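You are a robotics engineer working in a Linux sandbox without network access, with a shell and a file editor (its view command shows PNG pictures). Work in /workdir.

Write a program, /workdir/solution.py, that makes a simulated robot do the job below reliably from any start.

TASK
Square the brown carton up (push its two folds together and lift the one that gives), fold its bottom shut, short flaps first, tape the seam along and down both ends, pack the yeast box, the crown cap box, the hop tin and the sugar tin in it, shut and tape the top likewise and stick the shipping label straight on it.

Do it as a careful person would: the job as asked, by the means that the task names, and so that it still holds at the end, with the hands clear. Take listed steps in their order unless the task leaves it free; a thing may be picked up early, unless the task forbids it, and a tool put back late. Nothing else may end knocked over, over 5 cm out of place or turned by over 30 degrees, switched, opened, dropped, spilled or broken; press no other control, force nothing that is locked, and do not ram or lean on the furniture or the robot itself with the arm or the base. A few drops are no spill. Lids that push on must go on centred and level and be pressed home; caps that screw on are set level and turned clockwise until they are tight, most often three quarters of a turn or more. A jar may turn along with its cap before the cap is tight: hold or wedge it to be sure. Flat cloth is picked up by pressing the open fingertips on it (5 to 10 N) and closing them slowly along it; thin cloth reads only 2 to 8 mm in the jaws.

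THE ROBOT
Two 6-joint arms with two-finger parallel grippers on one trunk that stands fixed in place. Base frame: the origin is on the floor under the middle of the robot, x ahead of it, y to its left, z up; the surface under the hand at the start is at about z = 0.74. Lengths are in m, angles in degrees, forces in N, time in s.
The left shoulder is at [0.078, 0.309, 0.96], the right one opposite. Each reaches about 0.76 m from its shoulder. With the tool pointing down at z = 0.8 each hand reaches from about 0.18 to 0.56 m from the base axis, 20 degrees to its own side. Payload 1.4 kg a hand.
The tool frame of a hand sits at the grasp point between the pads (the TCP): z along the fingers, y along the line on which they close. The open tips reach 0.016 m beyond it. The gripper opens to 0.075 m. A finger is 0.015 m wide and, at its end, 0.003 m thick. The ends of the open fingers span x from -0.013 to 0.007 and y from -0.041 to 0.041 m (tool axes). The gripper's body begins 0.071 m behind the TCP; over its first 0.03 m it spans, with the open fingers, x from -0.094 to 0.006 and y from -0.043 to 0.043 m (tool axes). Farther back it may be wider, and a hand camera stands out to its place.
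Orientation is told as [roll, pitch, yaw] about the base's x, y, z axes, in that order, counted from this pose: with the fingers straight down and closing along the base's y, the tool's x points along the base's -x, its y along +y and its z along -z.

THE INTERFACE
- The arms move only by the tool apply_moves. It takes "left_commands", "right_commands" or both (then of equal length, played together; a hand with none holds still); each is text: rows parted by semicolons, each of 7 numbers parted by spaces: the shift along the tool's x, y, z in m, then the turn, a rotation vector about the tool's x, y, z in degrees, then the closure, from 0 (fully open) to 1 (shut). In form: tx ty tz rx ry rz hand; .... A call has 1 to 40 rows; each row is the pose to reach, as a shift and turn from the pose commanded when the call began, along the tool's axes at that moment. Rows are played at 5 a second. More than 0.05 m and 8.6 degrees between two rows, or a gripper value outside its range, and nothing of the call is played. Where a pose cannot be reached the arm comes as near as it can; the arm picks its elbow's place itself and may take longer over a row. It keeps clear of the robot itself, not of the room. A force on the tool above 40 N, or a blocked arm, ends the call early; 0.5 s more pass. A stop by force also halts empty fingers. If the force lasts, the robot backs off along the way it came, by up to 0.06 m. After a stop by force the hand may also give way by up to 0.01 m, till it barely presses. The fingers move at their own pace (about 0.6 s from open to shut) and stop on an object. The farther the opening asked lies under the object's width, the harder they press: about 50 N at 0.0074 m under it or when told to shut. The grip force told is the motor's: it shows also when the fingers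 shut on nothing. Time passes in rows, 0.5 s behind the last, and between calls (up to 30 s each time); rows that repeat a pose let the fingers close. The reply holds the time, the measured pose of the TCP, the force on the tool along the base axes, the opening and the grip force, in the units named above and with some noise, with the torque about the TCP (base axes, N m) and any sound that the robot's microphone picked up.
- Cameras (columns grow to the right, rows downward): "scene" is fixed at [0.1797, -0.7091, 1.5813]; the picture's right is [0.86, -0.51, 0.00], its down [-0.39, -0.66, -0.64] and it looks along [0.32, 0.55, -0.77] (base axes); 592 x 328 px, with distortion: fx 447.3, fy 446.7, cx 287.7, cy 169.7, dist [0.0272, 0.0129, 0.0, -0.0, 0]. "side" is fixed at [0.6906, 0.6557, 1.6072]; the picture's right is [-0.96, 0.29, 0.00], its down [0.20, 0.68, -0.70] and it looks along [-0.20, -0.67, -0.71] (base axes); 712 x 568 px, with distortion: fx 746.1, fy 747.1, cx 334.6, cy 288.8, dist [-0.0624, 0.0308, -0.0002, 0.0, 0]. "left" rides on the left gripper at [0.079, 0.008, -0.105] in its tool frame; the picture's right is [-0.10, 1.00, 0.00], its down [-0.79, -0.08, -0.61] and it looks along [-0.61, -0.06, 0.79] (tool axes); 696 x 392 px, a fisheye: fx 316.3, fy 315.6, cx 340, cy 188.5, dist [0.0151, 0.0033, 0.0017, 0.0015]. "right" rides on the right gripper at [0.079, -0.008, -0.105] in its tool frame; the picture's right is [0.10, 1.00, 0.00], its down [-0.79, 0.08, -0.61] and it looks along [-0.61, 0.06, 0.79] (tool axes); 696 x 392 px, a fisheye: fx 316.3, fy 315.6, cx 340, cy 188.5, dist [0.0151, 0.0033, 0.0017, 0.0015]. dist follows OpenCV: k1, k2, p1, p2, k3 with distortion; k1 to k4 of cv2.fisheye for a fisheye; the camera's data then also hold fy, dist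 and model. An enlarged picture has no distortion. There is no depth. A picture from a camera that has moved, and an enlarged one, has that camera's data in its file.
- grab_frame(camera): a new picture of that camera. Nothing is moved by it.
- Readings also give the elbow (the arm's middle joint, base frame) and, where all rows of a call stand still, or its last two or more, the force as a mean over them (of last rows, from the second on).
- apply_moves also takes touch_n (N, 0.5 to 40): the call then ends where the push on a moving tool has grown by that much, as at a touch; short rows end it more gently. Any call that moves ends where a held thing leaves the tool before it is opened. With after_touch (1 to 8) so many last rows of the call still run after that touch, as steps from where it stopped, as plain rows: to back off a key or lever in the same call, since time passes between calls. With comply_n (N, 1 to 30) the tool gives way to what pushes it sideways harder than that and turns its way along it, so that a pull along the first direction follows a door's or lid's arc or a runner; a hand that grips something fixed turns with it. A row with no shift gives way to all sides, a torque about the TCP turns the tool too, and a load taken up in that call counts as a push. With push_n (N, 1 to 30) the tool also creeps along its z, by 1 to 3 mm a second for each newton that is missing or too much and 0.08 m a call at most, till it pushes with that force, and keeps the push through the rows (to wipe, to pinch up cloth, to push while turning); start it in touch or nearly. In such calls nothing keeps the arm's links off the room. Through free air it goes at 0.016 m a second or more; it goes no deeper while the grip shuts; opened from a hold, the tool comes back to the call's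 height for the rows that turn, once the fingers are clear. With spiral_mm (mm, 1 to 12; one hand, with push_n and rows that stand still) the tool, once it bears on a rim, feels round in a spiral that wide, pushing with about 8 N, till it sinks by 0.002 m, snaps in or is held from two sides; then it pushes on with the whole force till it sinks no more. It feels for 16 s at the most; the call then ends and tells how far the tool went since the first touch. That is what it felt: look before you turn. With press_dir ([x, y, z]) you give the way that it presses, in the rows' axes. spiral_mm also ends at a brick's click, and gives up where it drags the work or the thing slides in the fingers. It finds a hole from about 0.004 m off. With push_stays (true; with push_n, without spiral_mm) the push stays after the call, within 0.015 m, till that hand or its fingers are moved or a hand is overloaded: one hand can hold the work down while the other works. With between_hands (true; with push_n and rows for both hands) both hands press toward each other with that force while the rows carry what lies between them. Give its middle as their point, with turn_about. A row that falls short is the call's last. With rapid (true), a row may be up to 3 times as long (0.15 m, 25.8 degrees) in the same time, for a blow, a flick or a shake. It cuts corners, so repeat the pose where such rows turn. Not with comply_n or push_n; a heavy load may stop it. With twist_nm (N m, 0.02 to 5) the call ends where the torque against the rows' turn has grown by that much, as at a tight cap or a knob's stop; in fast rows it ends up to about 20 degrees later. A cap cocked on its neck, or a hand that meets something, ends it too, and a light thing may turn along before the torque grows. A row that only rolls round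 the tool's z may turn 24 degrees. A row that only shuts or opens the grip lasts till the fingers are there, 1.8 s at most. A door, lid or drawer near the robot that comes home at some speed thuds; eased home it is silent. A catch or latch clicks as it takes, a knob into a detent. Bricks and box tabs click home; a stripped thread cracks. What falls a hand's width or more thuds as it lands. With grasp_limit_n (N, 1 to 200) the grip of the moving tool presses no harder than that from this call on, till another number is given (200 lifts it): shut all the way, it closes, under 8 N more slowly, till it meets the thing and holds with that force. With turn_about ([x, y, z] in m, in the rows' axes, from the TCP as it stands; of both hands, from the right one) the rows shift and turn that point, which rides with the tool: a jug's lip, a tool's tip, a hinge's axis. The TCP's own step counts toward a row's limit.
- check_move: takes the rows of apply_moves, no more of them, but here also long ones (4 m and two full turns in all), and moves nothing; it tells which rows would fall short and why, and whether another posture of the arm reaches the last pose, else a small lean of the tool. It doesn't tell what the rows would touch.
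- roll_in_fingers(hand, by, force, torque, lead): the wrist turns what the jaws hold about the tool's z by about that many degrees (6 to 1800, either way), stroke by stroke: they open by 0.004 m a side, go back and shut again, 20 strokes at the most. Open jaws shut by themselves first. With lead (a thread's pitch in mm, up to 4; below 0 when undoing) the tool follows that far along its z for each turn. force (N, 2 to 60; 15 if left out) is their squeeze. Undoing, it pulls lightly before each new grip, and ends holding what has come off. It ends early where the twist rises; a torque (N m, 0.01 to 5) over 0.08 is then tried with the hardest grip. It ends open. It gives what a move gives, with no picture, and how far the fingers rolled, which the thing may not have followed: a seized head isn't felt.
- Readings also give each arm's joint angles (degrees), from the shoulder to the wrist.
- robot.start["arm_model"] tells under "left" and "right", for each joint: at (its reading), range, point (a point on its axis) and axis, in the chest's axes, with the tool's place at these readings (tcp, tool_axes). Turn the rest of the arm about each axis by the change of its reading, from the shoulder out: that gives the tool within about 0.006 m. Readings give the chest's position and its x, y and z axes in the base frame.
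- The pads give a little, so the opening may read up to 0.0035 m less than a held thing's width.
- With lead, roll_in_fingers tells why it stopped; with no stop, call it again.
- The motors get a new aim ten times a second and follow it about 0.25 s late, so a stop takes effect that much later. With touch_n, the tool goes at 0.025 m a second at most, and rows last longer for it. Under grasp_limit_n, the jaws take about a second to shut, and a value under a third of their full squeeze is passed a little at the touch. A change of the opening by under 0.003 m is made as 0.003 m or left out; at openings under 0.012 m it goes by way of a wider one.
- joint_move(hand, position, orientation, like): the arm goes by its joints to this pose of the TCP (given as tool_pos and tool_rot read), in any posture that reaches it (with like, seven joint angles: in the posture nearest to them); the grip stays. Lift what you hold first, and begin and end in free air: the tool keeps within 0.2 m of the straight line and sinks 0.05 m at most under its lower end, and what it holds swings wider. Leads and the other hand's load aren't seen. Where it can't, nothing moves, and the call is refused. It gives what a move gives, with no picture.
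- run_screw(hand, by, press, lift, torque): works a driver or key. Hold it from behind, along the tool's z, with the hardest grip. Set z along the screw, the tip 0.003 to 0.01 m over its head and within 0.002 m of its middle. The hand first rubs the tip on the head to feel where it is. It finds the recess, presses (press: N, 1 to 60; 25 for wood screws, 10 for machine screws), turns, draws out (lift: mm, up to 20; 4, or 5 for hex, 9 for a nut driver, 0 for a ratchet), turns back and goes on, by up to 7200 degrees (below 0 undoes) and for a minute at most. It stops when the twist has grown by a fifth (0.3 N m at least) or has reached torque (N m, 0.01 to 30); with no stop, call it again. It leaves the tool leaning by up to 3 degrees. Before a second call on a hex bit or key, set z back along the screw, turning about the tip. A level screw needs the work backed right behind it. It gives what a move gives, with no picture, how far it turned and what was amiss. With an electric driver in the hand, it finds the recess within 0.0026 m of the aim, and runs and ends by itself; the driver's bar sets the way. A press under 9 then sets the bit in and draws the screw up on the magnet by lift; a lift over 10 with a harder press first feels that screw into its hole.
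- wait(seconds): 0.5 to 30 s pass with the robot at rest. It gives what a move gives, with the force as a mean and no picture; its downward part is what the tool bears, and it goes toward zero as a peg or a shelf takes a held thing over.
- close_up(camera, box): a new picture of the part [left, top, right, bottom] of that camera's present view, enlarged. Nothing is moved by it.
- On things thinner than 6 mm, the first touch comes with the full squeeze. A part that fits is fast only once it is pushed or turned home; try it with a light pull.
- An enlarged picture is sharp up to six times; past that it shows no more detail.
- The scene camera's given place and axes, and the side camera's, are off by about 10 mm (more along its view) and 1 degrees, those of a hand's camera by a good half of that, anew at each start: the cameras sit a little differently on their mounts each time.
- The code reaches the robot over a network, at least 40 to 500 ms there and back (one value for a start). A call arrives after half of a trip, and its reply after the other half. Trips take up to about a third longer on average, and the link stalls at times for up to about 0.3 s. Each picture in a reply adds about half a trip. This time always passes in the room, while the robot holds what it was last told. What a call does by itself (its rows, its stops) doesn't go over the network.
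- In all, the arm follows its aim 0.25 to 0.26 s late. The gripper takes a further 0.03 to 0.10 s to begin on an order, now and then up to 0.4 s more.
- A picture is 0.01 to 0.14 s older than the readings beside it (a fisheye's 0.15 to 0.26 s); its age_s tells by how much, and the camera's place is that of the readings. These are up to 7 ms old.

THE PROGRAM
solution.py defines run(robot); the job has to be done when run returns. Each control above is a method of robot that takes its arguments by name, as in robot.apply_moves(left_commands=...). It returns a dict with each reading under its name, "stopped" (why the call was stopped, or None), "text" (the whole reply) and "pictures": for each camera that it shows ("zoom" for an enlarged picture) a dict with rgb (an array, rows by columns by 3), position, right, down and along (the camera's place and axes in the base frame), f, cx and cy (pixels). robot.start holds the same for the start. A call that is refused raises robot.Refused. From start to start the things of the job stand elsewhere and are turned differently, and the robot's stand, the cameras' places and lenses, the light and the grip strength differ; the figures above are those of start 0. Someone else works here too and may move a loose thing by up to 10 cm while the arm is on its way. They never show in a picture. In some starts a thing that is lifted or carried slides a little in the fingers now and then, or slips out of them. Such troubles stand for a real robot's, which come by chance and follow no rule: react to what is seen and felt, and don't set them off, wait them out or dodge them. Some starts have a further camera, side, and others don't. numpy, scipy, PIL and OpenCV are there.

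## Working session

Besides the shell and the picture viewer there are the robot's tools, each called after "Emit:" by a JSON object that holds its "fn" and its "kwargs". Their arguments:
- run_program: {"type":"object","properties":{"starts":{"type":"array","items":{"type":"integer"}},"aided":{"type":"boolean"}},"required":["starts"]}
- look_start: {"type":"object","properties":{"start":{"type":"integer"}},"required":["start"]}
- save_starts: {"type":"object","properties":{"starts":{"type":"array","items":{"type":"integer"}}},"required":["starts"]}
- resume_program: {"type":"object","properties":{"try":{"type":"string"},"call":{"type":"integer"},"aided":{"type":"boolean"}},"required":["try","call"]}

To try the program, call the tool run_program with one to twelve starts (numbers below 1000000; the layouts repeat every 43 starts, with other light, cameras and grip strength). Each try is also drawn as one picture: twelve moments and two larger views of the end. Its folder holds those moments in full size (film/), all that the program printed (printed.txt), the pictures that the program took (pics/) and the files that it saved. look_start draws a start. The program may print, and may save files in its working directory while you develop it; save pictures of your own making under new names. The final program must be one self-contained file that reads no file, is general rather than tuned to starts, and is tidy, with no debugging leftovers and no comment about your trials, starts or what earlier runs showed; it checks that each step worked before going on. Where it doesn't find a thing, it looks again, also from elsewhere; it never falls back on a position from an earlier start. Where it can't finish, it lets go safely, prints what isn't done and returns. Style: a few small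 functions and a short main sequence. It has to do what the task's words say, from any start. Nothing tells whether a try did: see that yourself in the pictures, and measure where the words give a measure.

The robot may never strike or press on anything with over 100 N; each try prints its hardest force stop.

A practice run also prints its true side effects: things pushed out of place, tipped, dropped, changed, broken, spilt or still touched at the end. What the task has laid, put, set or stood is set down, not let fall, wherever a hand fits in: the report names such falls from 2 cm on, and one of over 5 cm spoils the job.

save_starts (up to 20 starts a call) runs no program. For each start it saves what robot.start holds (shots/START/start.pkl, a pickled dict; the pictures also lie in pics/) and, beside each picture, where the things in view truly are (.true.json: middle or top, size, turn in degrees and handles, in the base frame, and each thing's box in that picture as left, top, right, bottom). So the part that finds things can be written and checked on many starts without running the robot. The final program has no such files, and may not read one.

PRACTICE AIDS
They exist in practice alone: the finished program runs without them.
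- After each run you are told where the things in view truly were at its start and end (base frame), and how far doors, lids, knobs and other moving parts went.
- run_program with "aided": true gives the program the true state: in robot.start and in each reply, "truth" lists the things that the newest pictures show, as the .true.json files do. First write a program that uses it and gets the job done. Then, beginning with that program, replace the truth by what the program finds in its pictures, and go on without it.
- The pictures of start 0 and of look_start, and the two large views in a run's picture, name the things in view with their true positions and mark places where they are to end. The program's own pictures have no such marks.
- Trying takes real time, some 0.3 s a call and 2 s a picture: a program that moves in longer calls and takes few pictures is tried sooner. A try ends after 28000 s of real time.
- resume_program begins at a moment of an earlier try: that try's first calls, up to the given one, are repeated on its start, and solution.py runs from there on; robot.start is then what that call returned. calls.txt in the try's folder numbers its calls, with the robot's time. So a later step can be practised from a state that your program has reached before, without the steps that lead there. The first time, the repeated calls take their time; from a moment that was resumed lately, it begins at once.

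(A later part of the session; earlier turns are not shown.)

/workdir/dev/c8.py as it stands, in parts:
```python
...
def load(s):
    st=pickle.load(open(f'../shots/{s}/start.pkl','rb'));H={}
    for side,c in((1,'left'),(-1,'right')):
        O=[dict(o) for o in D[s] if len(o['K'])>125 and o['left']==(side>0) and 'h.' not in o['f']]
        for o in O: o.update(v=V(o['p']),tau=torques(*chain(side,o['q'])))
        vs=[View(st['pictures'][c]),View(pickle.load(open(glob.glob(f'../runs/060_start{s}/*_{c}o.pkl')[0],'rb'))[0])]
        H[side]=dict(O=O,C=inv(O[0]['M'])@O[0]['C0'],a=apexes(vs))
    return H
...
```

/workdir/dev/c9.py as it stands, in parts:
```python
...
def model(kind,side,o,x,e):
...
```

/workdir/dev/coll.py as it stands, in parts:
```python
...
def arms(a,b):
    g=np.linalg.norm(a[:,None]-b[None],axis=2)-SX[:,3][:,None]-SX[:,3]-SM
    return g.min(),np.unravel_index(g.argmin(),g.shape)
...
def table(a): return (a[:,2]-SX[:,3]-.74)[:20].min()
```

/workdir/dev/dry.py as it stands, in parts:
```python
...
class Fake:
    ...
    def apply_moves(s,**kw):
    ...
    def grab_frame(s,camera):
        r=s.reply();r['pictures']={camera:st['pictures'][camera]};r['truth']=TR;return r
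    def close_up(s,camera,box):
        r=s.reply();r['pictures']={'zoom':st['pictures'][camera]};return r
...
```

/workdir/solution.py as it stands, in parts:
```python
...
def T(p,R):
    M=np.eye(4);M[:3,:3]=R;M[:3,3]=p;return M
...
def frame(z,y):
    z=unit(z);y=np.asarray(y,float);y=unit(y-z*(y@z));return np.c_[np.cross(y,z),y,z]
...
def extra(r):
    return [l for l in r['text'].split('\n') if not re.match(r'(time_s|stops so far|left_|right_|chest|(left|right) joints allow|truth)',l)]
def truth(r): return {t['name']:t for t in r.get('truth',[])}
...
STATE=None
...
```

View /workdir/m.png

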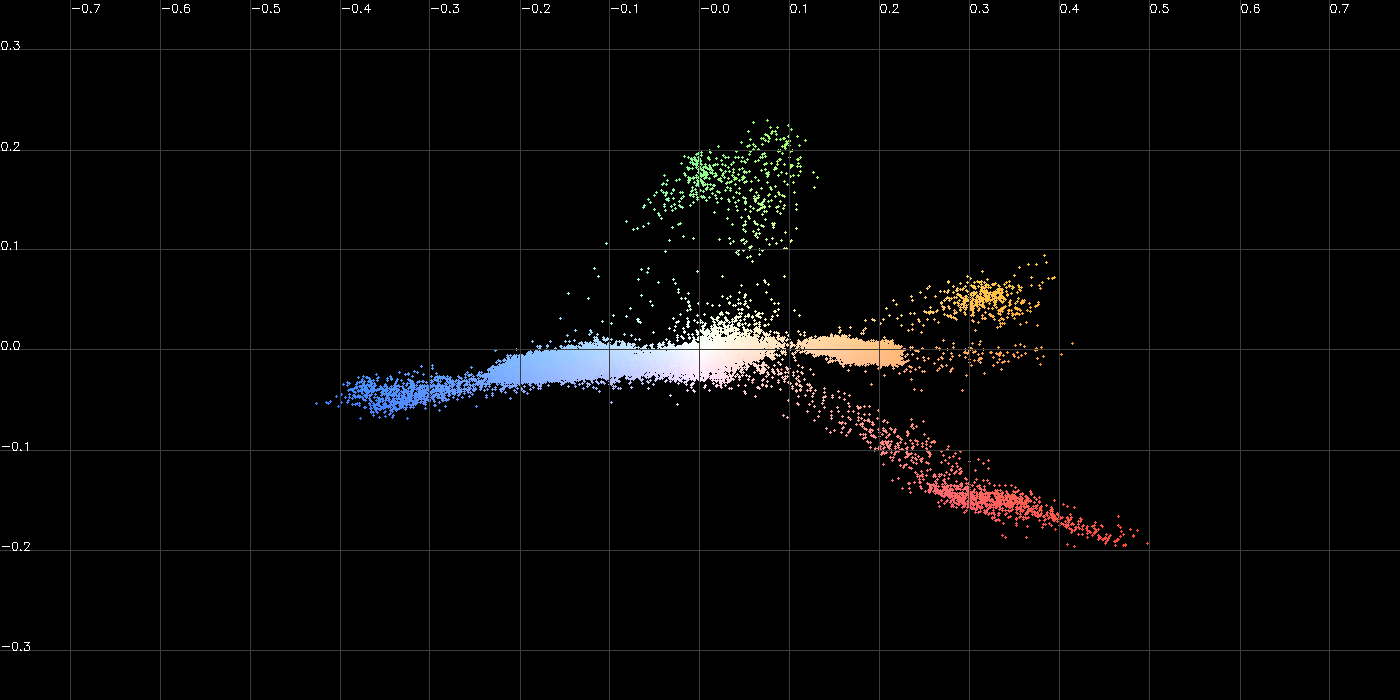

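```bash
mkdir -p /workdir/src; cd /workdir/src; cat > a_core.py <<'E'
"""Square up a carton, tape its bottom, pack it, tape its top and label it, with two arms."""
import re
import cv2
import numpy as np
from scipy import ndimage
from scipy.spatial.transform import Rotation

class Trouble(Exception):
    """A step did not come out as it should."""
def need(condition,what):
    if not condition: raise Trouble(what)

'## Poses'
TABLE=.74
DEG=np.pi/180
DOWN=np.diag((-1.,1.,-1.,1.))
def shift(x=0.,y=0.,z=0.):
    M=np.eye(4);M[:3,3]=x,y,z;return M
def turn(vector):
    """The turn by a rotation vector (radians)."""
    M=np.eye(4);M[:3,:3]=cv2.Rodrigues(np.asarray(vector,float))[0];return M
def rx(degrees): return turn((degrees*DEG,0,0))
def ry(degrees): return turn((0,degrees*DEG,0))
def rz(degrees): return turn((0,0,degrees*DEG))
def rotvec(M): return Rotation.from_matrix(M[:3,:3]).as_rotvec()
def axes(x,y,z):
    M=np.eye(4);M[:3,:3]=np.array((x,y,z),float).T;return M
def inv(M): return np.linalg.inv(M)
def nudge(d): return shift(*d[:3])@turn(d[3:6])
def move(M,points): return np.asarray(points,float)@M[:3,:3].T+M[:3,3]
def unit(v): return np.asarray(v,float)/np.linalg.norm(v,axis=-1,keepdims=True)
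def cos(degrees): return np.cos(np.multiply(degrees,DEG))
def sin(degrees): return np.sin(np.multiply(degrees,DEG))
def wrap(degrees,period=360): return (degrees+period/2)%period-period/2
def spot(x,y,heading=0.):
    """A frame on the table."""
    return shift(x,y,TABLE)@rz(heading)
def heading(M): return np.arctan2(M[1,0],M[0,0])/DEG
def placed(point,M):
    """The axes of M, at another point."""
    return shift(*(point-M[:3,3]))@M
def between(A,B,t): return placed(A[:3,3]+t*(B[:3,3]-A[:3,3]),A@turn(t*rotvec(inv(A)@B)))
def apart(A,B): return np.array((np.linalg.norm(A[:3,3]-B[:3,3]),np.linalg.norm(rotvec(inv(A)@B))/DEG))
def tip(point,M,at=(0,0,.016)):
    """The tool pose with the axes of M that has its point `at` (the fingertips) on `point`."""
    return placed(point-M[:3,:3]@at,M)
def leaning(lean_x,lean_y,yaw=0):
    """Tool axes for a hand that stands off its tips by these angles along x and y; the jaws close along y, turned by yaw."""
    z=-unit((np.tan(lean_x*DEG),np.tan(lean_y*DEG),1));x=unit(np.cross(rz(yaw)[:3,1],z))
    return axes(x,np.cross(z,x),z)

'## The arms'
LIMITS=DEG*np.array(((-148,173),(-88,118),(2,175),(-88,88),(2,178),(-118,118)))
UPPER,FORE,CRANK,WRIST,HAND=.264,.2523,.2404,.074,np.array((.044,0,.1664))
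SERVO=1/np.array((80,80,80,12,12,12))
FLEX=DEG*np.array((.07,.07,.07,.35,.35,.35))
'# What the readings miss: six joint offsets, the place and turn of the camera on its mount, and of the arm on its stand.'
ERROR_MEAN=np.r_[DEG*np.array((0,.3,.1,0,0,0)),np.zeros(6),0,0,-.002,0,-1.1*DEG,0]
ERROR_SPREAD=np.r_[DEG*np.array((.2,.4,.4,2.5,2,4.5)),.003,.005,.009,[.6*DEG]*3,.011,.007,.003,[.35*DEG]*3]
def shoulder(side): return np.array((.06,.3*side,.96))
def chain(side,q):
    """The tool's pose at the joint angles q, and a point and an axis for each joint."""
    base=turn((0,0,-side*q[0]));out,across,up=base[:3,:3].T;points=[shoulder(side),shoulder(side)+.02*out]
    for length,a in((UPPER,q[1]),(FORE,q[1]+q[2]-CRANK),(WRIST,q[1:4].sum())): points.append(points[-1]+length*(np.sin(a)*out+np.cos(a)*up))
    M=base@turn((0,q[1:4].sum()-np.pi,0))@DOWN@turn((side*(np.pi/2-q[4]),0,0));fifth=-side*M[:3,0];M=M@turn((0,0,-side*q[5]))
    return placed(points[4]+M[:3,:3]@HAND,M),np.array(points+points[4:]),np.array((-side*up,across,across,across,fifth,-side*M[:3,2]))
def solve(side,M):
    """The joint angles for a tool pose, whatever the joints' limits."""
    x,y,z=M[:3,:3].T;w=M[:3,3]-M[:3,:3]@HAND-shoulder(side);bearing=np.arctan2(w[1],w[0]);c,s=np.cos(bearing),np.sin(bearing)
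    pitch=np.arctan2(-z[2],z[0]*c+z[1]*s);r=np.hypot(w[0],w[1])-.02-WRIST*np.cos(pitch);h=w[2]+WRIST*np.sin(pitch)
    bend=np.arccos(np.clip((r*r+h*h-UPPER**2-FORE**2)/(2*UPPER*FORE),-1,1))
    second=np.arctan2(r,h)-np.arctan2(FORE*np.sin(bend),UPPER+FORE*np.cos(bend));x0=-np.array((np.sin(pitch)*c,np.sin(pitch)*s,np.cos(pitch)))
    return np.array((-side*bearing,second,bend+CRANK,wrap(pitch-second-bend-CRANK+np.pi/2,2*np.pi),np.arccos(np.clip(side*(z[0]*s-z[1]*c),-1,1)),side*np.arctan2(x0@y,x0@x)))
def sag(side,q):
    """How far the joints give under the arm's own weight."""
    M,P,A=chain(side,q);masses=np.array(((P[1]+P[2])/2,(P[2]+P[3])/2,P[4]+.22*M[:3,2]))
    weight=np.array(((0,0,0),(12,12,5),(0,12,5),(0,0,5),(0,0,5),(0,0,5)));lever=weight@masses-weight.sum(1)[:,None]*P
    return FLEX*(lever[:,0]*A[:,1]-lever[:,1]*A[:,0])
class Arm:
    """One arm. Its poses are true ones; `order` turns them into poses as the robot reads them."""
    def __init__(self,name,side,start):
        self.name,self.side,self.closure=name,side,0.
        self.read(start);self.sent=self.reading;self.mount=inv(self.reading)@stated_pose(start['pictures'][name]);self.correct(ERROR_MEAN)
    def read(self,reply):
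        turned=Rotation.from_euler('xyz',reply[self.name+'_tool_rot'],degrees=True)
        self.reading=shift(*reply[self.name+'_tool_pos'])@turn(turned.as_rotvec())@DOWN
        self.q=DEG*np.delete(reply[self.name+'_joint angles'],2);self.gap=reply[self.name+'_finger_gap']
    def correct(self,errors):
        self.errors=errors;self.base=shift(*shoulder(self.side))@nudge(errors[12:])@shift(*-shoulder(self.side))
    def true(self,q): return self.base@chain(self.side,q+self.errors[:6]+sag(self.side,q))[0]
    def camera(self,q): return self.true(q)@self.mount@nudge(self.errors[6:12])
    @property
    def pose(self): return self.true(self.q)
    @property
    def aim(self): return self.true(solve(self.side,self.sent))
    def ease(self,*poses):
        """By how many degrees the tightest joint stays within its range at these poses."""
        q=np.array([solve(self.side,inv(self.base)@M) for M in poses])-self.errors[:6]
        low=np.maximum(LIMITS[:,0],DEG*np.array((-90,-90,25,-90,12,-120)))
        return min((q-low).min(),(np.minimum(LIMITS[:,1],168*DEG)-q).min())/DEG
    def joints(self,M):
        """The motors' angles for the pose M; at a joint's limit the hand keeps its place and turns a little."""
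        M=inv(self.base)@M;q=solve(self.side,M);slack=self.errors[:6]+sag(self.side,q);q=q-slack
        low,high=LIMITS[:,0]+DEG*np.array((2,2,18,2,2,2)),LIMITS[:,1]-2*DEG
        for _ in range(12):
            q=np.clip(q,low,high);free=(q>low)&(q<high);now,P,A=chain(self.side,q+slack)
            miss=np.r_[M[:3,3]-now[:3,3],.05*rotvec(M@inv(now))]
            if free.all() and miss@miss<1e-8: break
            J=np.c_[np.cross(A,now[:3,3]-P),.05*A].T*free;q=q+np.clip(np.linalg.solve(J.T@J+2e-5*np.eye(6),J.T@miss),-.2,.2)
        return np.clip(q,low,high)
    def order(self,M): return chain(self.side,self.joints(M))[0]
    def loaded(self,M,force,at=None,*more):
        """The pose to aim at so that the soft arm stands at M while it exerts forces at points (the fingertips if none is given)."""
        q=self.joints(M);_,P,A=chain(self.side,q);loads=[(force,move(M,(0,0,.012)) if at is None else at),*more]
        return self.true(q+(SERVO+FLEX)*sum(np.cross(A,point-P)@np.asarray(f,float) for f,point in loads))
    def line(self,A,B):
        """Poses (as read) along the straight way from A to B; wide turns go the way that the joints allow."""
        if apart(A,B)[1]<50: return [A,B]
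        a,b=solve(self.side,A),solve(self.side,B)
        return [A,*(placed(between(A,B,t)[:3,3],chain(self.side,a+t*(b-a))[0]) for t in np.arange(1,8)/8),B]
def along(line,t):
    i=min(int(t*(len(line)-1)),len(line)-2);return between(line[i],line[i+1],t*(len(line)-1)-i)
class Body:
    """The robot's two arms and its cameras."""
    def __init__(self,robot):
        self.robot=robot;self.arms=self.left,self.right=Arm('left',1,robot.start),Arm('right',-1,robot.start)
        self.scene=stated_pose(robot.start['pictures']['scene']);self.heard=[]
    def note(self,reply):
        for arm in self.arms: arm.read(reply)
        self.heard+=re.findall(r'\w+',' '.join(re.findall(r'heard: (.*)',reply['text'])))
        return reply
    def wait(self,seconds): self.note(self.robot.wait(seconds=seconds))
    def play(self,tracks,**options):
        """Send rows of (pose as read, closure) for one arm or both; a call that is stopped is trouble."""
        for arm,rows in tracks.items():
            steps=[(inv(arm.sent)@M,closure) for M,closure in rows]
            options[arm.name+'_commands']=';'.join(' '.join('%.5f'%v for v in(*D[:3,3],*rotvec(D)/DEG,c)) for D,c in steps)
        reply=self.note(self.robot.apply_moves(**options));row=re.search(r'stopped in row (\d+)',reply['text'])
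        for arm,rows in tracks.items(): arm.sent,arm.closure=rows[int(row.group(1))-1 if row else -1]
        if reply['stopped']:
            for arm in self.arms: arm.sent=arm.reading
            raise Trouble(reply['stopped'])
    def go(self,ways,speed=.22,spin=40,hold=0,**options):
        """Move arms through waypoints, in step. A waypoint is a pose or (pose, closure); None stands for no change."""
        ways={arm:way if isinstance(way,list) else [way] for arm,way in ways.items()};tracks={arm:[(arm.sent,arm.closure)] for arm in ways}
        for i in range(max(map(len,ways.values()))):
            legs={}
            for arm,way in ways.items():
                point=way[min(i,len(way)-1)];M,closure=point if isinstance(point,tuple) else (point,None);A,was=tracks[arm][-1]
                legs[arm]=arm.line(A,A if M is None else arm.order(M)),was if closure is None else closure
            seconds=max((apart(A,B)*(len(line)-1)/(speed,spin)).max() for line,_ in legs.values() for A,B in zip(line,line[1:]))
            count=max(1,int(np.ceil(5*seconds-.01)))
            for arm,(line,closure) in legs.items(): tracks[arm]+=[(along(line,(k+1)/count),closure) for k in range(count)]
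        tracks={arm:rows[1:]+rows[-1:]*hold for arm,rows in tracks.items()}
        for first in range(0,max(map(len,tracks.values())),40): self.play({arm:rows[first:first+40] for arm,rows in tracks.items()},**options)
    def look(self,*cameras):
        """New pictures from the named cameras (all, if none is named), placed where they truly are."""
        views=[]
        for name in cameras or('left','right','scene'):
            picture=self.note(self.robot.grab_frame(camera=name))['pictures'][name];arm=getattr(self,name) if name!='scene' else None
            views.append(View(picture,arm.camera(arm.q) if arm else self.scene,arm))
        return views
E
cat > b_vision.py <<'E'
'## Seeing'
def stated_pose(picture):
    u,_,v=np.linalg.svd(np.c_[picture['right'],picture['down'],picture['along']])
    return shift(*picture['position'])@axes(*(u@v).T)
def above(values,limit,soft=.02):
    """A soft test: 0 well under the limit, 1 well over it."""
    return np.clip((values-limit)/(2*soft)+.5,0,1)
class View:
    """A picture with its camera."""
    def __init__(self,picture,pose,arm=None):
        self.pose,self.arm,self.q=pose,arm,arm and arm.q;self.inks={}
        self.focal=np.array((picture['f'],picture.get('fy',picture['f'])));self.middle=np.array((picture['cx'],picture['cy']))
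        self.lens,self.fisheye=picture.get('dist',(0,0)),picture.get('model')=='fisheye'
        red,green,blue=cv2.split(cv2.GaussianBlur(picture['rgb'].astype(np.float32),(0,0),.7));total=red+green+blue+20
        warm=(red-blue)/total;cast=np.clip(np.median(np.append(warm[warm<-.06],-.16))+.16,-.04,.04)
        self.tones=warm-np.float32(cast),(green-(red+blue)/2)/total,total/765
    def project(self,points,pose=None):
        x,y,z=np.moveaxis(move(inv(self.pose if pose is None else pose),points),-1,0);k=self.lens
        if self.fisheye:
            r=np.hypot(x,y)+1e-12;t=np.arctan2(r,z);scale=t*np.polyval((*k[3::-1],1),t*t)/r
        else:
            z=np.maximum(z,1e-3);scale=np.polyval((k[1],k[0],1),np.minimum((x*x+y*y)/z**2,2))/z
        return np.stack((scale*x,scale*y),-1)*self.focal+self.middle
    def ink(self,colour):
        """How much each pixel looks like that material, from 0 to 1."""
        if colour not in self.inks: self.inks[colour]=np.float32(COLOURS[colour](*self.tones))
        return self.inks[colour]
    def pick(self,colour,pixels):
        u,v=np.float32(np.moveaxis(np.atleast_2d(pixels.reshape(len(pixels),-1,2)),-1,0))
        return cv2.remap(self.ink(colour),u,v,cv2.INTER_LINEAR).reshape(pixels.shape[:-1])
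    def see(self,colour,points): return self.pick(colour,self.project(points))
def white(warm,green,light): return above(.085,abs(warm-.02))*above(.05,abs(green))*above(light,.42,.08)
'# Materials by warmth, greenness and lightness.'
COLOURS={
    'table':lambda w,g,l:above(-.055,w,.035)*above(w,-.245)*above(.04,g),
    'card':lambda w,g,l:above(w,.075,.035)*above(g,-.045,.015)*above(.035,g,.01),
    'tape':lambda w,g,l:above(w,.245)*above(g,-.05,.015)*above(.03,g,.01),
    'red':lambda w,g,l:above(w,.1)*above(-.065,g),
    'green':lambda w,g,l:above(g,.06),
    'yellow':lambda w,g,l:above(w,.22)*above(g,.02,.01),
    'blue':lambda w,g,l:above(-.245,w),
    'white':white,
    'dark':lambda w,g,l:above(.3,l,.05)*above(.12,abs(w))*above(.05,abs(g)),
    'gun':lambda w,g,l:above(w,.1,.04)*above(.03,g),
    'thing':lambda w,g,l:np.maximum.reduce((white(w,g,l),above(-.245,w),above(g,.06),above(w,.1)))}
def blocks(*parts):
    """A shape made of blocks, each given as (pose, half sizes)."""
    return np.array([pose for pose,_ in parts]),np.array([half for _,half in parts])
def drum(pose,radius,half_height): return [(pose@rz(a),(radius*.98,radius*.26,half_height)) for a in range(0,180,30)]
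def on_shape(shape,which,where):
    poses,half=shape;return np.einsum('nij,nj->ni',poses[which,:3,:3],where*half[which])+poses[which,:3,3]
def depth(eye,points,shape):
    """For the ray from the eye through each point: where it meets the shape, as a share of the way to the point (inf: nowhere)."""
    poses,half=shape;start=np.einsum('mi,mij->mj',eye-poses[:,:3,3],poses[:,:3,:3]);way=np.einsum('ni,mij->nmj',points-eye,poses[:,:3,:3])+1e-12
    a,b=(-half-start)/way,(half-start)/way;enter=np.minimum(a,b).max(2)
    return np.where((enter<np.maximum(a,b).min(2))&(enter>0),enter,np.inf).min(1)
def outline(eye,shape,step=.006):
    """Points on the shape's outline as seen from the eye: their block, their place on it (in half sizes) and the way outward."""
    which,where,outward=[],[],[]
    for k,(pose,half) in enumerate(zip(*shape)):
        e=move(inv(pose),eye)
        for a,i,j in np.ndindex(3,2,2):
            corner=np.roll((0.,2*i-1,2*j-1),a);count=int(2*half[a]/step)
            if count and(corner*e>half).sum()==1:
                normal=unit(np.cross(np.eye(3)[a],corner*half-e));which+=[k]*count
                where+=list(corner+np.outer((np.arange(count)+.5)*2/count-1,np.eye(3)[a]))
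                outward+=[pose[:3,:3]@normal*np.sign(normal@(corner*half))]*count
    which,where=np.array(which),np.array(where);points=on_shape(shape,which,where)
    outward=np.array(outward)*np.linalg.norm(points-eye,axis=1)[:,None]
    free=np.all([np.isinf(depth(eye,points+angle*outward,shape)) for angle in(3e-4,.006,.012)],0)
    return which[free],where[free],outward[free]
class Edges:
    """Where a view shows a shape's outline: the steps from the `inner` material to an `outer` one within `reach` pixels."""
    def __init__(self,view,shape,inner,outer,reach):
        which,where,outward=outline(view.pose[:3,3],shape);points=on_shape(shape,which,where);pixels=view.project(points)
        normal=unit(view.project(points+1e-3*outward)-pixels);t=np.arange(-reach-4,reach+4.1,.5);rays=pixels[:,None]+t[:,None]*normal[:,None]
        inside,outside=view.pick(inner,rays),sum(view.pick(colour,rays) for colour in outer)
        before,after=(ndimage.uniform_filter1d(ink,5,axis=1) for ink in(inside,outside));strength=np.minimum(before[:,2:-14],after[:,14:-2])
        best=(strength-.15*abs(t[8:-8])/reach).argmax(1);rows=np.arange(len(best));found=strength[rows,best]>.6
        window=(inside-outside)[rows[:,None],best[:,None]+np.arange(17)];offset=t[best+8]+.25*window.sum(1)
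        self.doubts=np.sum(~found&((after[:,len(t)//2-6]>.6)&(after[:,len(t)//2+6]>.6)|(before[:,len(t)//2+6]>.6)))
        self.view,self.which,self.where,self.normal=view,which[found],where[found],normal[found];self.pixels=(pixels+offset[:,None]*normal)[found]
    def misses(self,shape,pose=None):
        return((self.view.project(on_shape(shape,self.which,self.where),pose)-self.pixels)*self.normal).sum(1)
def adjust(misses,x,mean,spread,scale,rounds=3):
    """Robust least squares for the values x, with a prior on each; gives them and how uncertain they are."""
    for _ in range(rounds):
        miss=misses(x);slope=np.array([misses(x+1e-4*step)-miss for step in np.diag(spread)]).T/1e-4
        weight=1/(1+(miss/scale)**2)/(2*scale)**2;cover=np.linalg.inv(slope.T*weight@slope+np.eye(len(x)))
        x=x-spread*(cover@(slope.T@(weight*miss)+(x-mean)/spread))
    return x,spread*np.sqrt(np.diag(cover))
def fit(views,model,guess,spread,inner,outer=('table',),reaches=(24,12,6,3)):
    """Fit the values of a model to its outline in the views: the values, how uncertain each is, and the share of the outline that agrees."""
    x=mean=np.array(guess,float)
    for reach in reaches:
        shape=model(x);edges=[Edges(view,shape,inner,outer,reach) for view in views]
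        def misses(x):
            shape=model(x);return np.concatenate([e.misses(shape) for e in edges])
        x,unsure=adjust(misses,x,mean,np.array(spread,float),reach/3)
    miss=abs(misses(x));return x,unsure,np.sum(miss<2.5)/(len(miss)+sum(e.doubts for e in edges)+10)
def grid(xs,ys,headings):
    return np.array(np.meshgrid(xs,ys,headings,indexing='ij')).reshape(3,-1).T
def spread_over(places,points):
    """Points given in a thing's frame on the table, for each of its places (x, y, heading)."""
    (x,y,a),(u,v,z)=places.T[:,:,None],np.asarray(points,float).T
    return np.stack(np.broadcast_arrays(x+u*cos(a)-v*sin(a),y+u*sin(a)+v*cos(a),z+TABLE),-1)
def search(views,places,*marks):
    """The best of the places (x, y, heading) for a thing, and its score. A mark is (material, points of the thing that show it)."""
    scores=[]
    for part in np.array_split(places,len(places)//4000+1):
        scores.append(np.prod([np.mean([view.see(colour,spread_over(part,points)).mean(1) for view in views],0) for colour,points in marks],0))
    scores=np.concatenate(scores);return places[scores.argmax()],scores.max()
def ring(half_x,half_y,z,count=4):
    """Points round a rectangle."""
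    t=np.arange(count)*2/count-1
    return [(k*half_x*u,k*half_y*v,z) for k in(1,-1) for u,v in(*zip(t,[-1]*count),*zip([1]*count,t))]

'## The things'
'# The carton: x along its long walls, z toward one set of flaps. Flaps are told in the order -y, +x, +y, -x.'
FLAP,SHORT_HINGE,LONG_HINGE=.0855,.0468,.0507
LYING=shift(0,0,.007)@axes((0,1,0),(0,0,1),(1,0,0))
def carton_shape(frame,shear=90,upper=(0,0,0,0),lower=(0,0,0,0)):
    slant=.085*np.array((-cos(shear),sin(shear),0));parts=[]
    for i,(middle,facing) in enumerate(((-slant,0),((.12,0,0),180-shear),(slant,180),((-.12,0,0),-shear))):
        wall=frame@shift(*middle)@rz(facing)@shift(y=-.002);length,height=((.12,LONG_HINGE),(.085,SHORT_HINGE))[i%2]
        parts.append((wall,(length,.002,height)))
        parts+=[(wall@shift(z=k*height)@rx(-k*fold)@shift(z=k*FLAP/2),(length-.004,.002,FLAP/2)) for k,fold in((1,upper[i]),(-1,lower[i]))]
    return blocks(*parts)
def flat_shape(place): return carton_shape(spot(*place)@LYING,2)
'# Goods: colour and half sizes; those with equal sides are tins.'
GOODS={'yeast box':('blue',(.0425,.025,.015)),'crown cap box':('red',(.04,.026,.02)),'hop tin':('green',(.027,.027,.02)),'sugar tin':('yellow',(.025,.025,.019))}
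def good_shape(name,place):
    x,y,z=half=GOODS[name][1];middle=spot(*place)@shift(z=z)
    return blocks(*drum(middle,x,z)) if x==y else blocks((middle,half))
'# The tape gun: its origin is the middle of the roller, z the roller\'s axis; the handle lies along -x.'
GUN_HEIGHT=.029
GUN=np.array((-.2315,.029,.0625,.011,.015,-.104,.056,.053,.024))
def gun_shape(frame):
    return blocks((frame@shift(*GUN[:2]),GUN[2:5]),*drum(frame@shift(*GUN[5:7]),*GUN[7:]))
def lying_gun(place): return spot(*place)@shift(z=GUN_HEIGHT)
LABEL_HEIGHT=.075
def label_shape(frame): return blocks((frame,(.057,.038,.0002)))
def find_flat(views):
    """Where the flat carton lies, roughly."""
    places=grid(np.arange(.25,.65,.02),np.arange(-.45,.3,.02),np.arange(-45,46,7.5))
    return search(views,places,('card',ring(.115,.185,.012)),('table',ring(.16,.23,0)))[0]
def find_good(views,name,near=None):
    """Where one of the goods stands, or None."""
    colour,(x,y,z)=GOODS[name];turns=[0] if x==y else np.arange(0,180,20);k=.7 if x==y else .85
    xs,ys=(np.arange(.18,.8,.012),np.arange(-.3,.6,.012)) if near is None else near[:2,None]+np.arange(-.13,.13,.008)
    place,score=search(views,grid(xs,ys,turns),(colour,ring(k*x,k*y,z,2)+ring(k*x,k*y,2*z,2)),('thing',[(u*x,0,2*z) for u in(-.6,-.3,0,.3,.6)]),('table',ring(x+.015,y+.015,0,2)))
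    place,unsure,agree=fit(views,lambda p:good_shape(name,p),place,(.01,.01,1e-3 if x==y else 15),'thing',reaches=(10,5,3))
    return place if score>.01 and agree>.4 and unsure[:2].max()<.003 else None
def find_gun(views,near=None):
    """Where the tape gun lies, or None."""
    places=grid(np.arange(.4,.8,.015),np.arange(-.75,-.3,.015),np.arange(-40,90,10)) if near is None else near+grid(*[np.arange(-.13,.13,.012)]*2,np.arange(-30,31,10))
    handle=[(u,.029,.044) for u in np.linspace(-.28,-.18,6)];roll=[(-.104+.044*cos(a),.056+.044*sin(a),.053) for a in range(0,360,45)]
    place,score=search(views,places,('red',handle),('tape',roll),('red',[(-.104,.056,.055)]))
    place,unsure,agree=fit(views,lambda p:gun_shape(lying_gun(p)),place,(.02,.02,10),'gun',reaches=(14,7,3))
    return place if score>.005 and agree>.4 and unsure[2]<1 else None
def find_label(views,near=None):
    """Where the label lies on its feeder (x points away from its free end), or None."""
    xs,ys=(np.arange(.42,.9,.012),np.arange(-.6,-.08,.012)) if near is None else near[:2,None]+np.arange(-.13,.13,.008)
    rim=[(u,v,LABEL_HEIGHT) for u in(-.015,.02,.055) for v in(-.048,.048)]+[(.07,v,LABEL_HEIGHT) for v in(-.03,0,.03)]
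    place,score=search(views,grid(xs,ys,np.arange(-50,51,10)),('white',ring(.048,.03,LABEL_HEIGHT,3)),('dark',rim))
    place,unsure,agree=fit(views,lambda p:label_shape(spot(*p)@shift(z=LABEL_HEIGHT)),place,(.01,.01,10),'white',('dark','table'),(10,5,3))
    return place if score>.01 and agree>.4 and unsure[2]<1.5 else None
def table_edges(views):
    """The x of the table's near edge and the y of its left edge."""
    xs,ys=np.arange(.14,.7,.005),np.arange(-.5,.65,.005);points=spread_over(grid(xs,ys,0),[(0,0,0)])[:,0].reshape(len(xs),len(ys),3)
    blue=np.max([view.see('table',points) for view in views],0)>.8
    return xs[np.argmax(blue[:,ys<.35].mean(1)>.3)],ys[::-1][np.argmax(blue[xs>.35].mean(0)[::-1]>.3)]

'## Calibration'
FINGERTIPS=np.array(((.005,-.039,.016),(.005,.039,.016)))
def fingertips(views):
    """The pixels of the open fingertips: the tops of what stays dark in all these views of a hand's camera."""
    coloured=np.max([np.hypot(w,g)*(l>.1)+(l>.55) for w,g,l in(view.tones for view in views)],0)>.1;found=[]
    for u,v in np.int32(views[0].project(FINGERTIPS,views[0].arm.mount)):
        parts=ndimage.label(ndimage.binary_opening(~coloured[v-50:v+80,u-60:u+60]))[0]
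        y,x=np.nonzero(parts==np.bincount(parts[-1])[1:].argmax()+1);top=y<y.min()+4
        found.append((x[top].mean()+u-60,y[top].mean()+v-51.7))
    return np.array(found)
def calibrate(body,views,place):
    """Find what the readings miss from views of the flat carton; gives the carton's place and the share of its outline that agrees."""
    stated=stated_pose(body.robot.start['pictures']['scene']);own={arm:[view for view in views if view.arm is arm] for arm in body.arms}
    tips={arm:fingertips(own[arm]) for arm in body.arms}
    x=mean=np.r_[place,ERROR_MEAN,ERROR_MEAN,np.zeros(6)];spread=np.r_[.03,.03,8,ERROR_SPREAD,ERROR_SPREAD,.01,.01,.02,[DEG]*3]
    def assume(x):
        body.left.correct(x[3:21]);body.right.correct(x[21:39]);body.scene=stated@nudge(x[39:])
        for view in views: view.pose=view.arm.camera(view.q) if view.arm else body.scene
        return flat_shape(x[:3])
    def misses(x):
        shape=assume(x);fingers=[own[arm][0].project(FINGERTIPS,arm.mount@nudge(arm.errors[6:12]))-tips[arm] for arm in body.arms]
        return np.concatenate([e.misses(shape) for e in edges]+[np.ravel(fingers)]*10)
    for reach in(45,30,15,8,4):
        shape=assume(x);edges=[Edges(view,shape,'card',('table',),reach) for view in views]
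        x=adjust(misses,x,mean,spread,reach/3)[0]
    shape=assume(x);close=sum(np.sum(abs(e.misses(shape))<2) for e in edges)
    return x[:3],close/(sum(len(e.which)+e.doubts for e in edges)+10)
E
cat > c_survey.py <<'E'
'## Looking round'
'# Places (x, y, z) and turns (roll, pitch, yaw) of the left hand for the first look round; the right hand mirrors them.'
SURVEY=((.27,.3,1.,0,-8,0),(.4,.3,.97,0,-10,0),(.36,.16,.89,-10,5,-25),(.33,.27,.89,-30,5,10),(.34,.28,.9,-15,-45,-75),(.31,.4,.9,20,-45,-60),(.27,.21,.9,35,-45,-45),(.27,.15,1.05,10,-15,-75))
def mirrored(arm,x,y,z,roll,pitch,yaw): return shift(x,arm.side*y,z)@rz(arm.side*yaw)@ry(pitch)@rx(arm.side*roll)@DOWN
def survey(job):
    """Look round with both hands, calibrate on the flat carton and find everything."""
    views=[]
    for posture in SURVEY:
        job.go({arm:(mirrored(arm,*posture),0) for arm in job.arms},hold=1);views+=job.look('left','right')
    views+=job.look('scene');job.flat,agree=calibrate(job,views,find_flat(views))
    need(agree>.8,'the carton was not seen clearly')
    job.near_edge,job.left_edge=table_edges(views)
    job.goods={name:find_good([view for view in views if view.arm is not job.right],name) for name in GOODS}
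    right=[view for view in views if view.arm is not job.left];job.gun=job.gun_home=find_gun(right);job.label=find_label(right)
E
cat > z_dev.py <<'E'
# ---------------- development harness (not part of the final program)
import pickle,base64,zlib,time,traceback
from PIL import Image
np.set_printoptions(precision=3,suppress=True,linewidth=250)
class Dev: t=0;n=0;k=0;truth={};job=None;step='';file=open('log.txt','a');dry=False
def log(*a): Dev.file.write('[%d %.0fs] '%(Dev.n,Dev.t)+' '.join(str(x) for x in a)+'\n');Dev.file.flush()
def mm(v): return '('+' '.join('%d'%round(x*1000) for x in v)+')'
class Spy:
    def __init__(s,robot): s.robot=robot;s.start=robot.start;s.Refused=robot.Refused
    def __getattr__(s,name):
        def call(**kw):
            r=getattr(s.robot,name)(**kw);Dev.n+=1;Dev.t=r['time_s'];Dev.last=r
            for t in r.get('truth',[]): Dev.truth[t['name']]=dict(t,n=Dev.n)
            return r
        return call
def true_of(name,key='centre'):
    t=Dev.truth.get(name);return t and t.get(key)
def flaps(r): return ' '.join('%s%.0f'%(''.join(w[0] for w in t['name'].split()[2:]),t['now']) for t in sorted(r.get('truth',[]),key=lambda t:t['name']) if 'now' in t and(abs(t['now'])>1.5))
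def snap(tag='',cam='side',at=None,rad=.25):
    "debug picture"
    if Dev.dry or not SNAPS: return
    if cam not in Dev.cams: cam='scene'
    if at is None and cam=='side': at=(.42,0,.85);rad=.36
    if at is None: r=Dev.job.robot.grab_frame(camera=cam)
    else:
        p=Dev.cams[cam];d=np.asarray(at)-p['position'];z=d@p['along'];H,W=p['shape'][:2]
        u=p['cx']+p['f']*(d@p['right'])/z;v=p['cy']+p['f']*(d@p['down'])/z;k=p['f']*rad/z
        r=Dev.job.robot.close_up(camera=cam,box=[int(x) for x in(max(0,u-k),max(0,v-k*.7),min(W,u+k),min(H,v+k*.7))])
    Dev.k+=1;n='s%03d_%s_%s'%(Dev.n,Dev.step,tag);Image.fromarray(list(r['pictures'].values())[0]['rgb']).save(n+'.jpg',quality=88);log('   snap',n,flaps(r))
_play=Body.play
def play(self,tracks,**o):
    try: _play(self,tracks,**o)
    finally:
        r=Dev.last;ex=[l for l in r['text'].split('\n') if not re.match(r'(time_s|stops so far|left_|right_|chest|(left|right) joints allow|truth|$)',l)]
        log('  play',len(next(iter(tracks.values()))),o or '',*['%s %s e%s %.0fdeg F%s g%.1f q%s'%(a.name[0].upper(),mm(a.pose[:3,3]),mm(a.reading[:3,3]-a.sent[:3,3]),apart(a.reading,a.sent)[1],mm(np.array(r.get(a.name+'_mean force',r[a.name+'_contact_force']))/1000),a.gap*1000,mm(a.q/DEG/1000)) for a in tracks],*ex)
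Body.play=play
_View=View.__init__
def view_init(s,picture,pose,arm=None):
    _View(s,picture,pose,arm);s.picture=picture
    if Dev.job and not Dev.dry:
        s.n=Dev.n;n='v%03d_%s'%(Dev.n,arm.name if arm else 'scene');Image.fromarray(picture['rgb']).save(n+'.png',compress_level=1)
        pickle.dump(dict(p={k:v for k,v in picture.items() if k!='rgb'},pose=pose,q=s.q,arm=arm and arm.name,step=Dev.step,truth=Dev.last.get('truth'),tools=[a.pose for a in Dev.job.arms]),open(n+'.pkl','wb'))
View.__init__=view_init
def state(job): return {k:(v.__dict__ if isinstance(v,Arm) else v) for k,v in job.__dict__.items() if k not in('robot','arms')}
def restore(job,d):
    for k,v in d.items():
        if k in('left','right'): getattr(job,k).__dict__.update(v)
        else: setattr(job,k,v)
def checkpoint(index,name):
    job=Dev.job;job.wait(.5);pickle.dump((index,state(job),Dev.n,Dev.cams),open('ck_%s.pkl'%name,'wb'));log('CHECKPOINT',name,Dev.n)
def compare(job):
    o=[]
    def d(tag,mine,true,period): o.append('%s %s'%(tag,None if mine is None else mm(mine[:2]-true[:2])+('%.0f'%wrap(mine[2]-true[2],period) if period else '')))
    def true(name,off=(0,0,0),a=0):
        t=Dev.truth.get(name)
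        return t and np.r_[move(spot(*t['centre'][:2],t['yaw']+a),off)[:2],t['yaw']+a]
    if true('brown carton') is not None: d('flat',job.flat,true('brown carton',(0,-.085,0),90),360)
    for n,p in job.goods.items():
        if true(n) is not None: d(n[:5],p,true(n),180*('box' in n))
    if true('red tape gun') is not None: d('gun',job.gun,true('red tape gun',(.141,-.046,0)),360)
    if true('shipping label') is not None: d('label',job.label,true('shipping label',a=90),360)
    log('ERR',*o)
def run(robot):
    robot=Spy(robot);first=0
    if STATE:
        first,d,Dev.n,Dev.cams=pickle.loads(zlib.decompress(base64.b64decode(STATE)));job=Job.__new__(Job);job.robot=robot
        job.left,job.right=job.arms=Arm.__new__(Arm),Arm.__new__(Arm);restore(job,d)
    else: job=Job(robot);Dev.cams={k:dict({a:b for a,b in p.items() if a!='rgb'},shape=p['rgb'].shape) for k,p in robot.start['pictures'].items()}
    Dev.job=job
    try:
        for i,(what,step) in enumerate(STEPS):
            if i<first: continue
            Dev.step=step.__name__;log('STEP',i,Dev.step);t=time.process_time();ok=attempt(job,step);log('cpu %.0f'%(time.process_time()-t))
            if not ok: log('GAVE UP',Dev.step);snap('gaveup');give_up(job,[w for w,_ in STEPS[i:]]);return
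            if i==0: compare(job);log('edges',job.near_edge,job.left_edge)
            checkpoint(i+1,'%02d_%s'%(i,Dev.step));snap('end')
            if i==STOP: break
        log('DONE')
    except Exception: log('CRASH',traceback.format_exc());raise
E
cat > y_main.py <<'E'
'## The job'
class Job(Body):
    """The robot, and what it knows of the things on the table."""
STEPS=(('looking round',survey),)
def attempt(job,step):
    for _ in range(2):
        try: step(job);return True
        except Trouble as trouble: log('TROUBLE',trouble)
def give_up(job,todo): pass
E
cat > /workdir/mk.py <<'E'
"""python3 mk.py [stop=N] [ck=path] [snaps=0] [x=extra.py] -> solution.py with the development harness"""
import sys,base64,zlib,glob
o=dict(a.split('=') for a in sys.argv[1:])
src=''.join(open(f).read()+'\n' for f in sorted(glob.glob('/workdir/src/[a-z]_*.py')))
src+='STATE=%r\nSTOP=%s\nSNAPS=%s\n'%(base64.b64encode(zlib.compress(open(o['ck'],'rb').read())).decode() if 'ck' in o else None,o.get('stop'),o.get('snaps',1))
if 'x' in o: src+=open(o['x']).read()
compile(src,'s','exec');open('/workdir/solution.py','w').write(src)
E
cd /workdir; python3 mk.py; cat > /tmp/t1.py <<'E'
import os;os.chdir('/tmp');exec(open('/workdir/solution.py').read())
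st=pickle.load(open('/workdir/shots/13/start.pkl','rb'))
for n,s in(('left',1),('right',-1)):
    a=Arm(n,s,st);print(apart(chain(s,a.q)[0],a.reading),(solve(s,a.reading)-a.q)/DEG,sag(s,a.q)/DEG)
    a.correct(ERROR_MEAN+ERROR_SPREAD*np.random.randn(18))
    for p in SURVEY: M=mirrored(a,*p);print(round(a.ease(M)),apart(a.true(a.joints(M)),M)*(1000,1),end=' ')
    M=shift(.3,0,1.1)@DOWN;t=time.time();print('\n',a.ease(M),apart(a.true(a.joints(M)),M)*(1000,1),time.time()-t)
E
python3 /tmp/t1.py
```

```text
[0.001 0.188] [-0.01   0.047  0.018  0.093  0.012  0.09 ] [ 0.     0.33   0.195  0.004 -0.003  0.   ]
16 [0.174 0.044] 23 [0.187 0.046] 22 [0.187 0.047] 32 [0.159 0.041] 4 [0.108 0.027] 22 [0.174 0.042] 6 [0.073 0.016] 15 [0.169 0.042] 
 -30.37463973864379 [80.297 40.766] 0.0021562576293945312
[0.    0.086] [ 0.04   0.082 -0.089  0.089  0.022  0.044] [0.    0.311 0.194 0.002 0.007 0.   ]
14 [0.121 0.036] 23 [0.129 0.037] 23 [0.128 0.037] 32 [0.106 0.031] 10 [0.064 0.02 ] 25 [0.123 0.034] 6 [0.043 0.015] 14 [0.117 0.034] 
 -32.47929258045358 [94.229 43.547] 0.0019960403442382812
```

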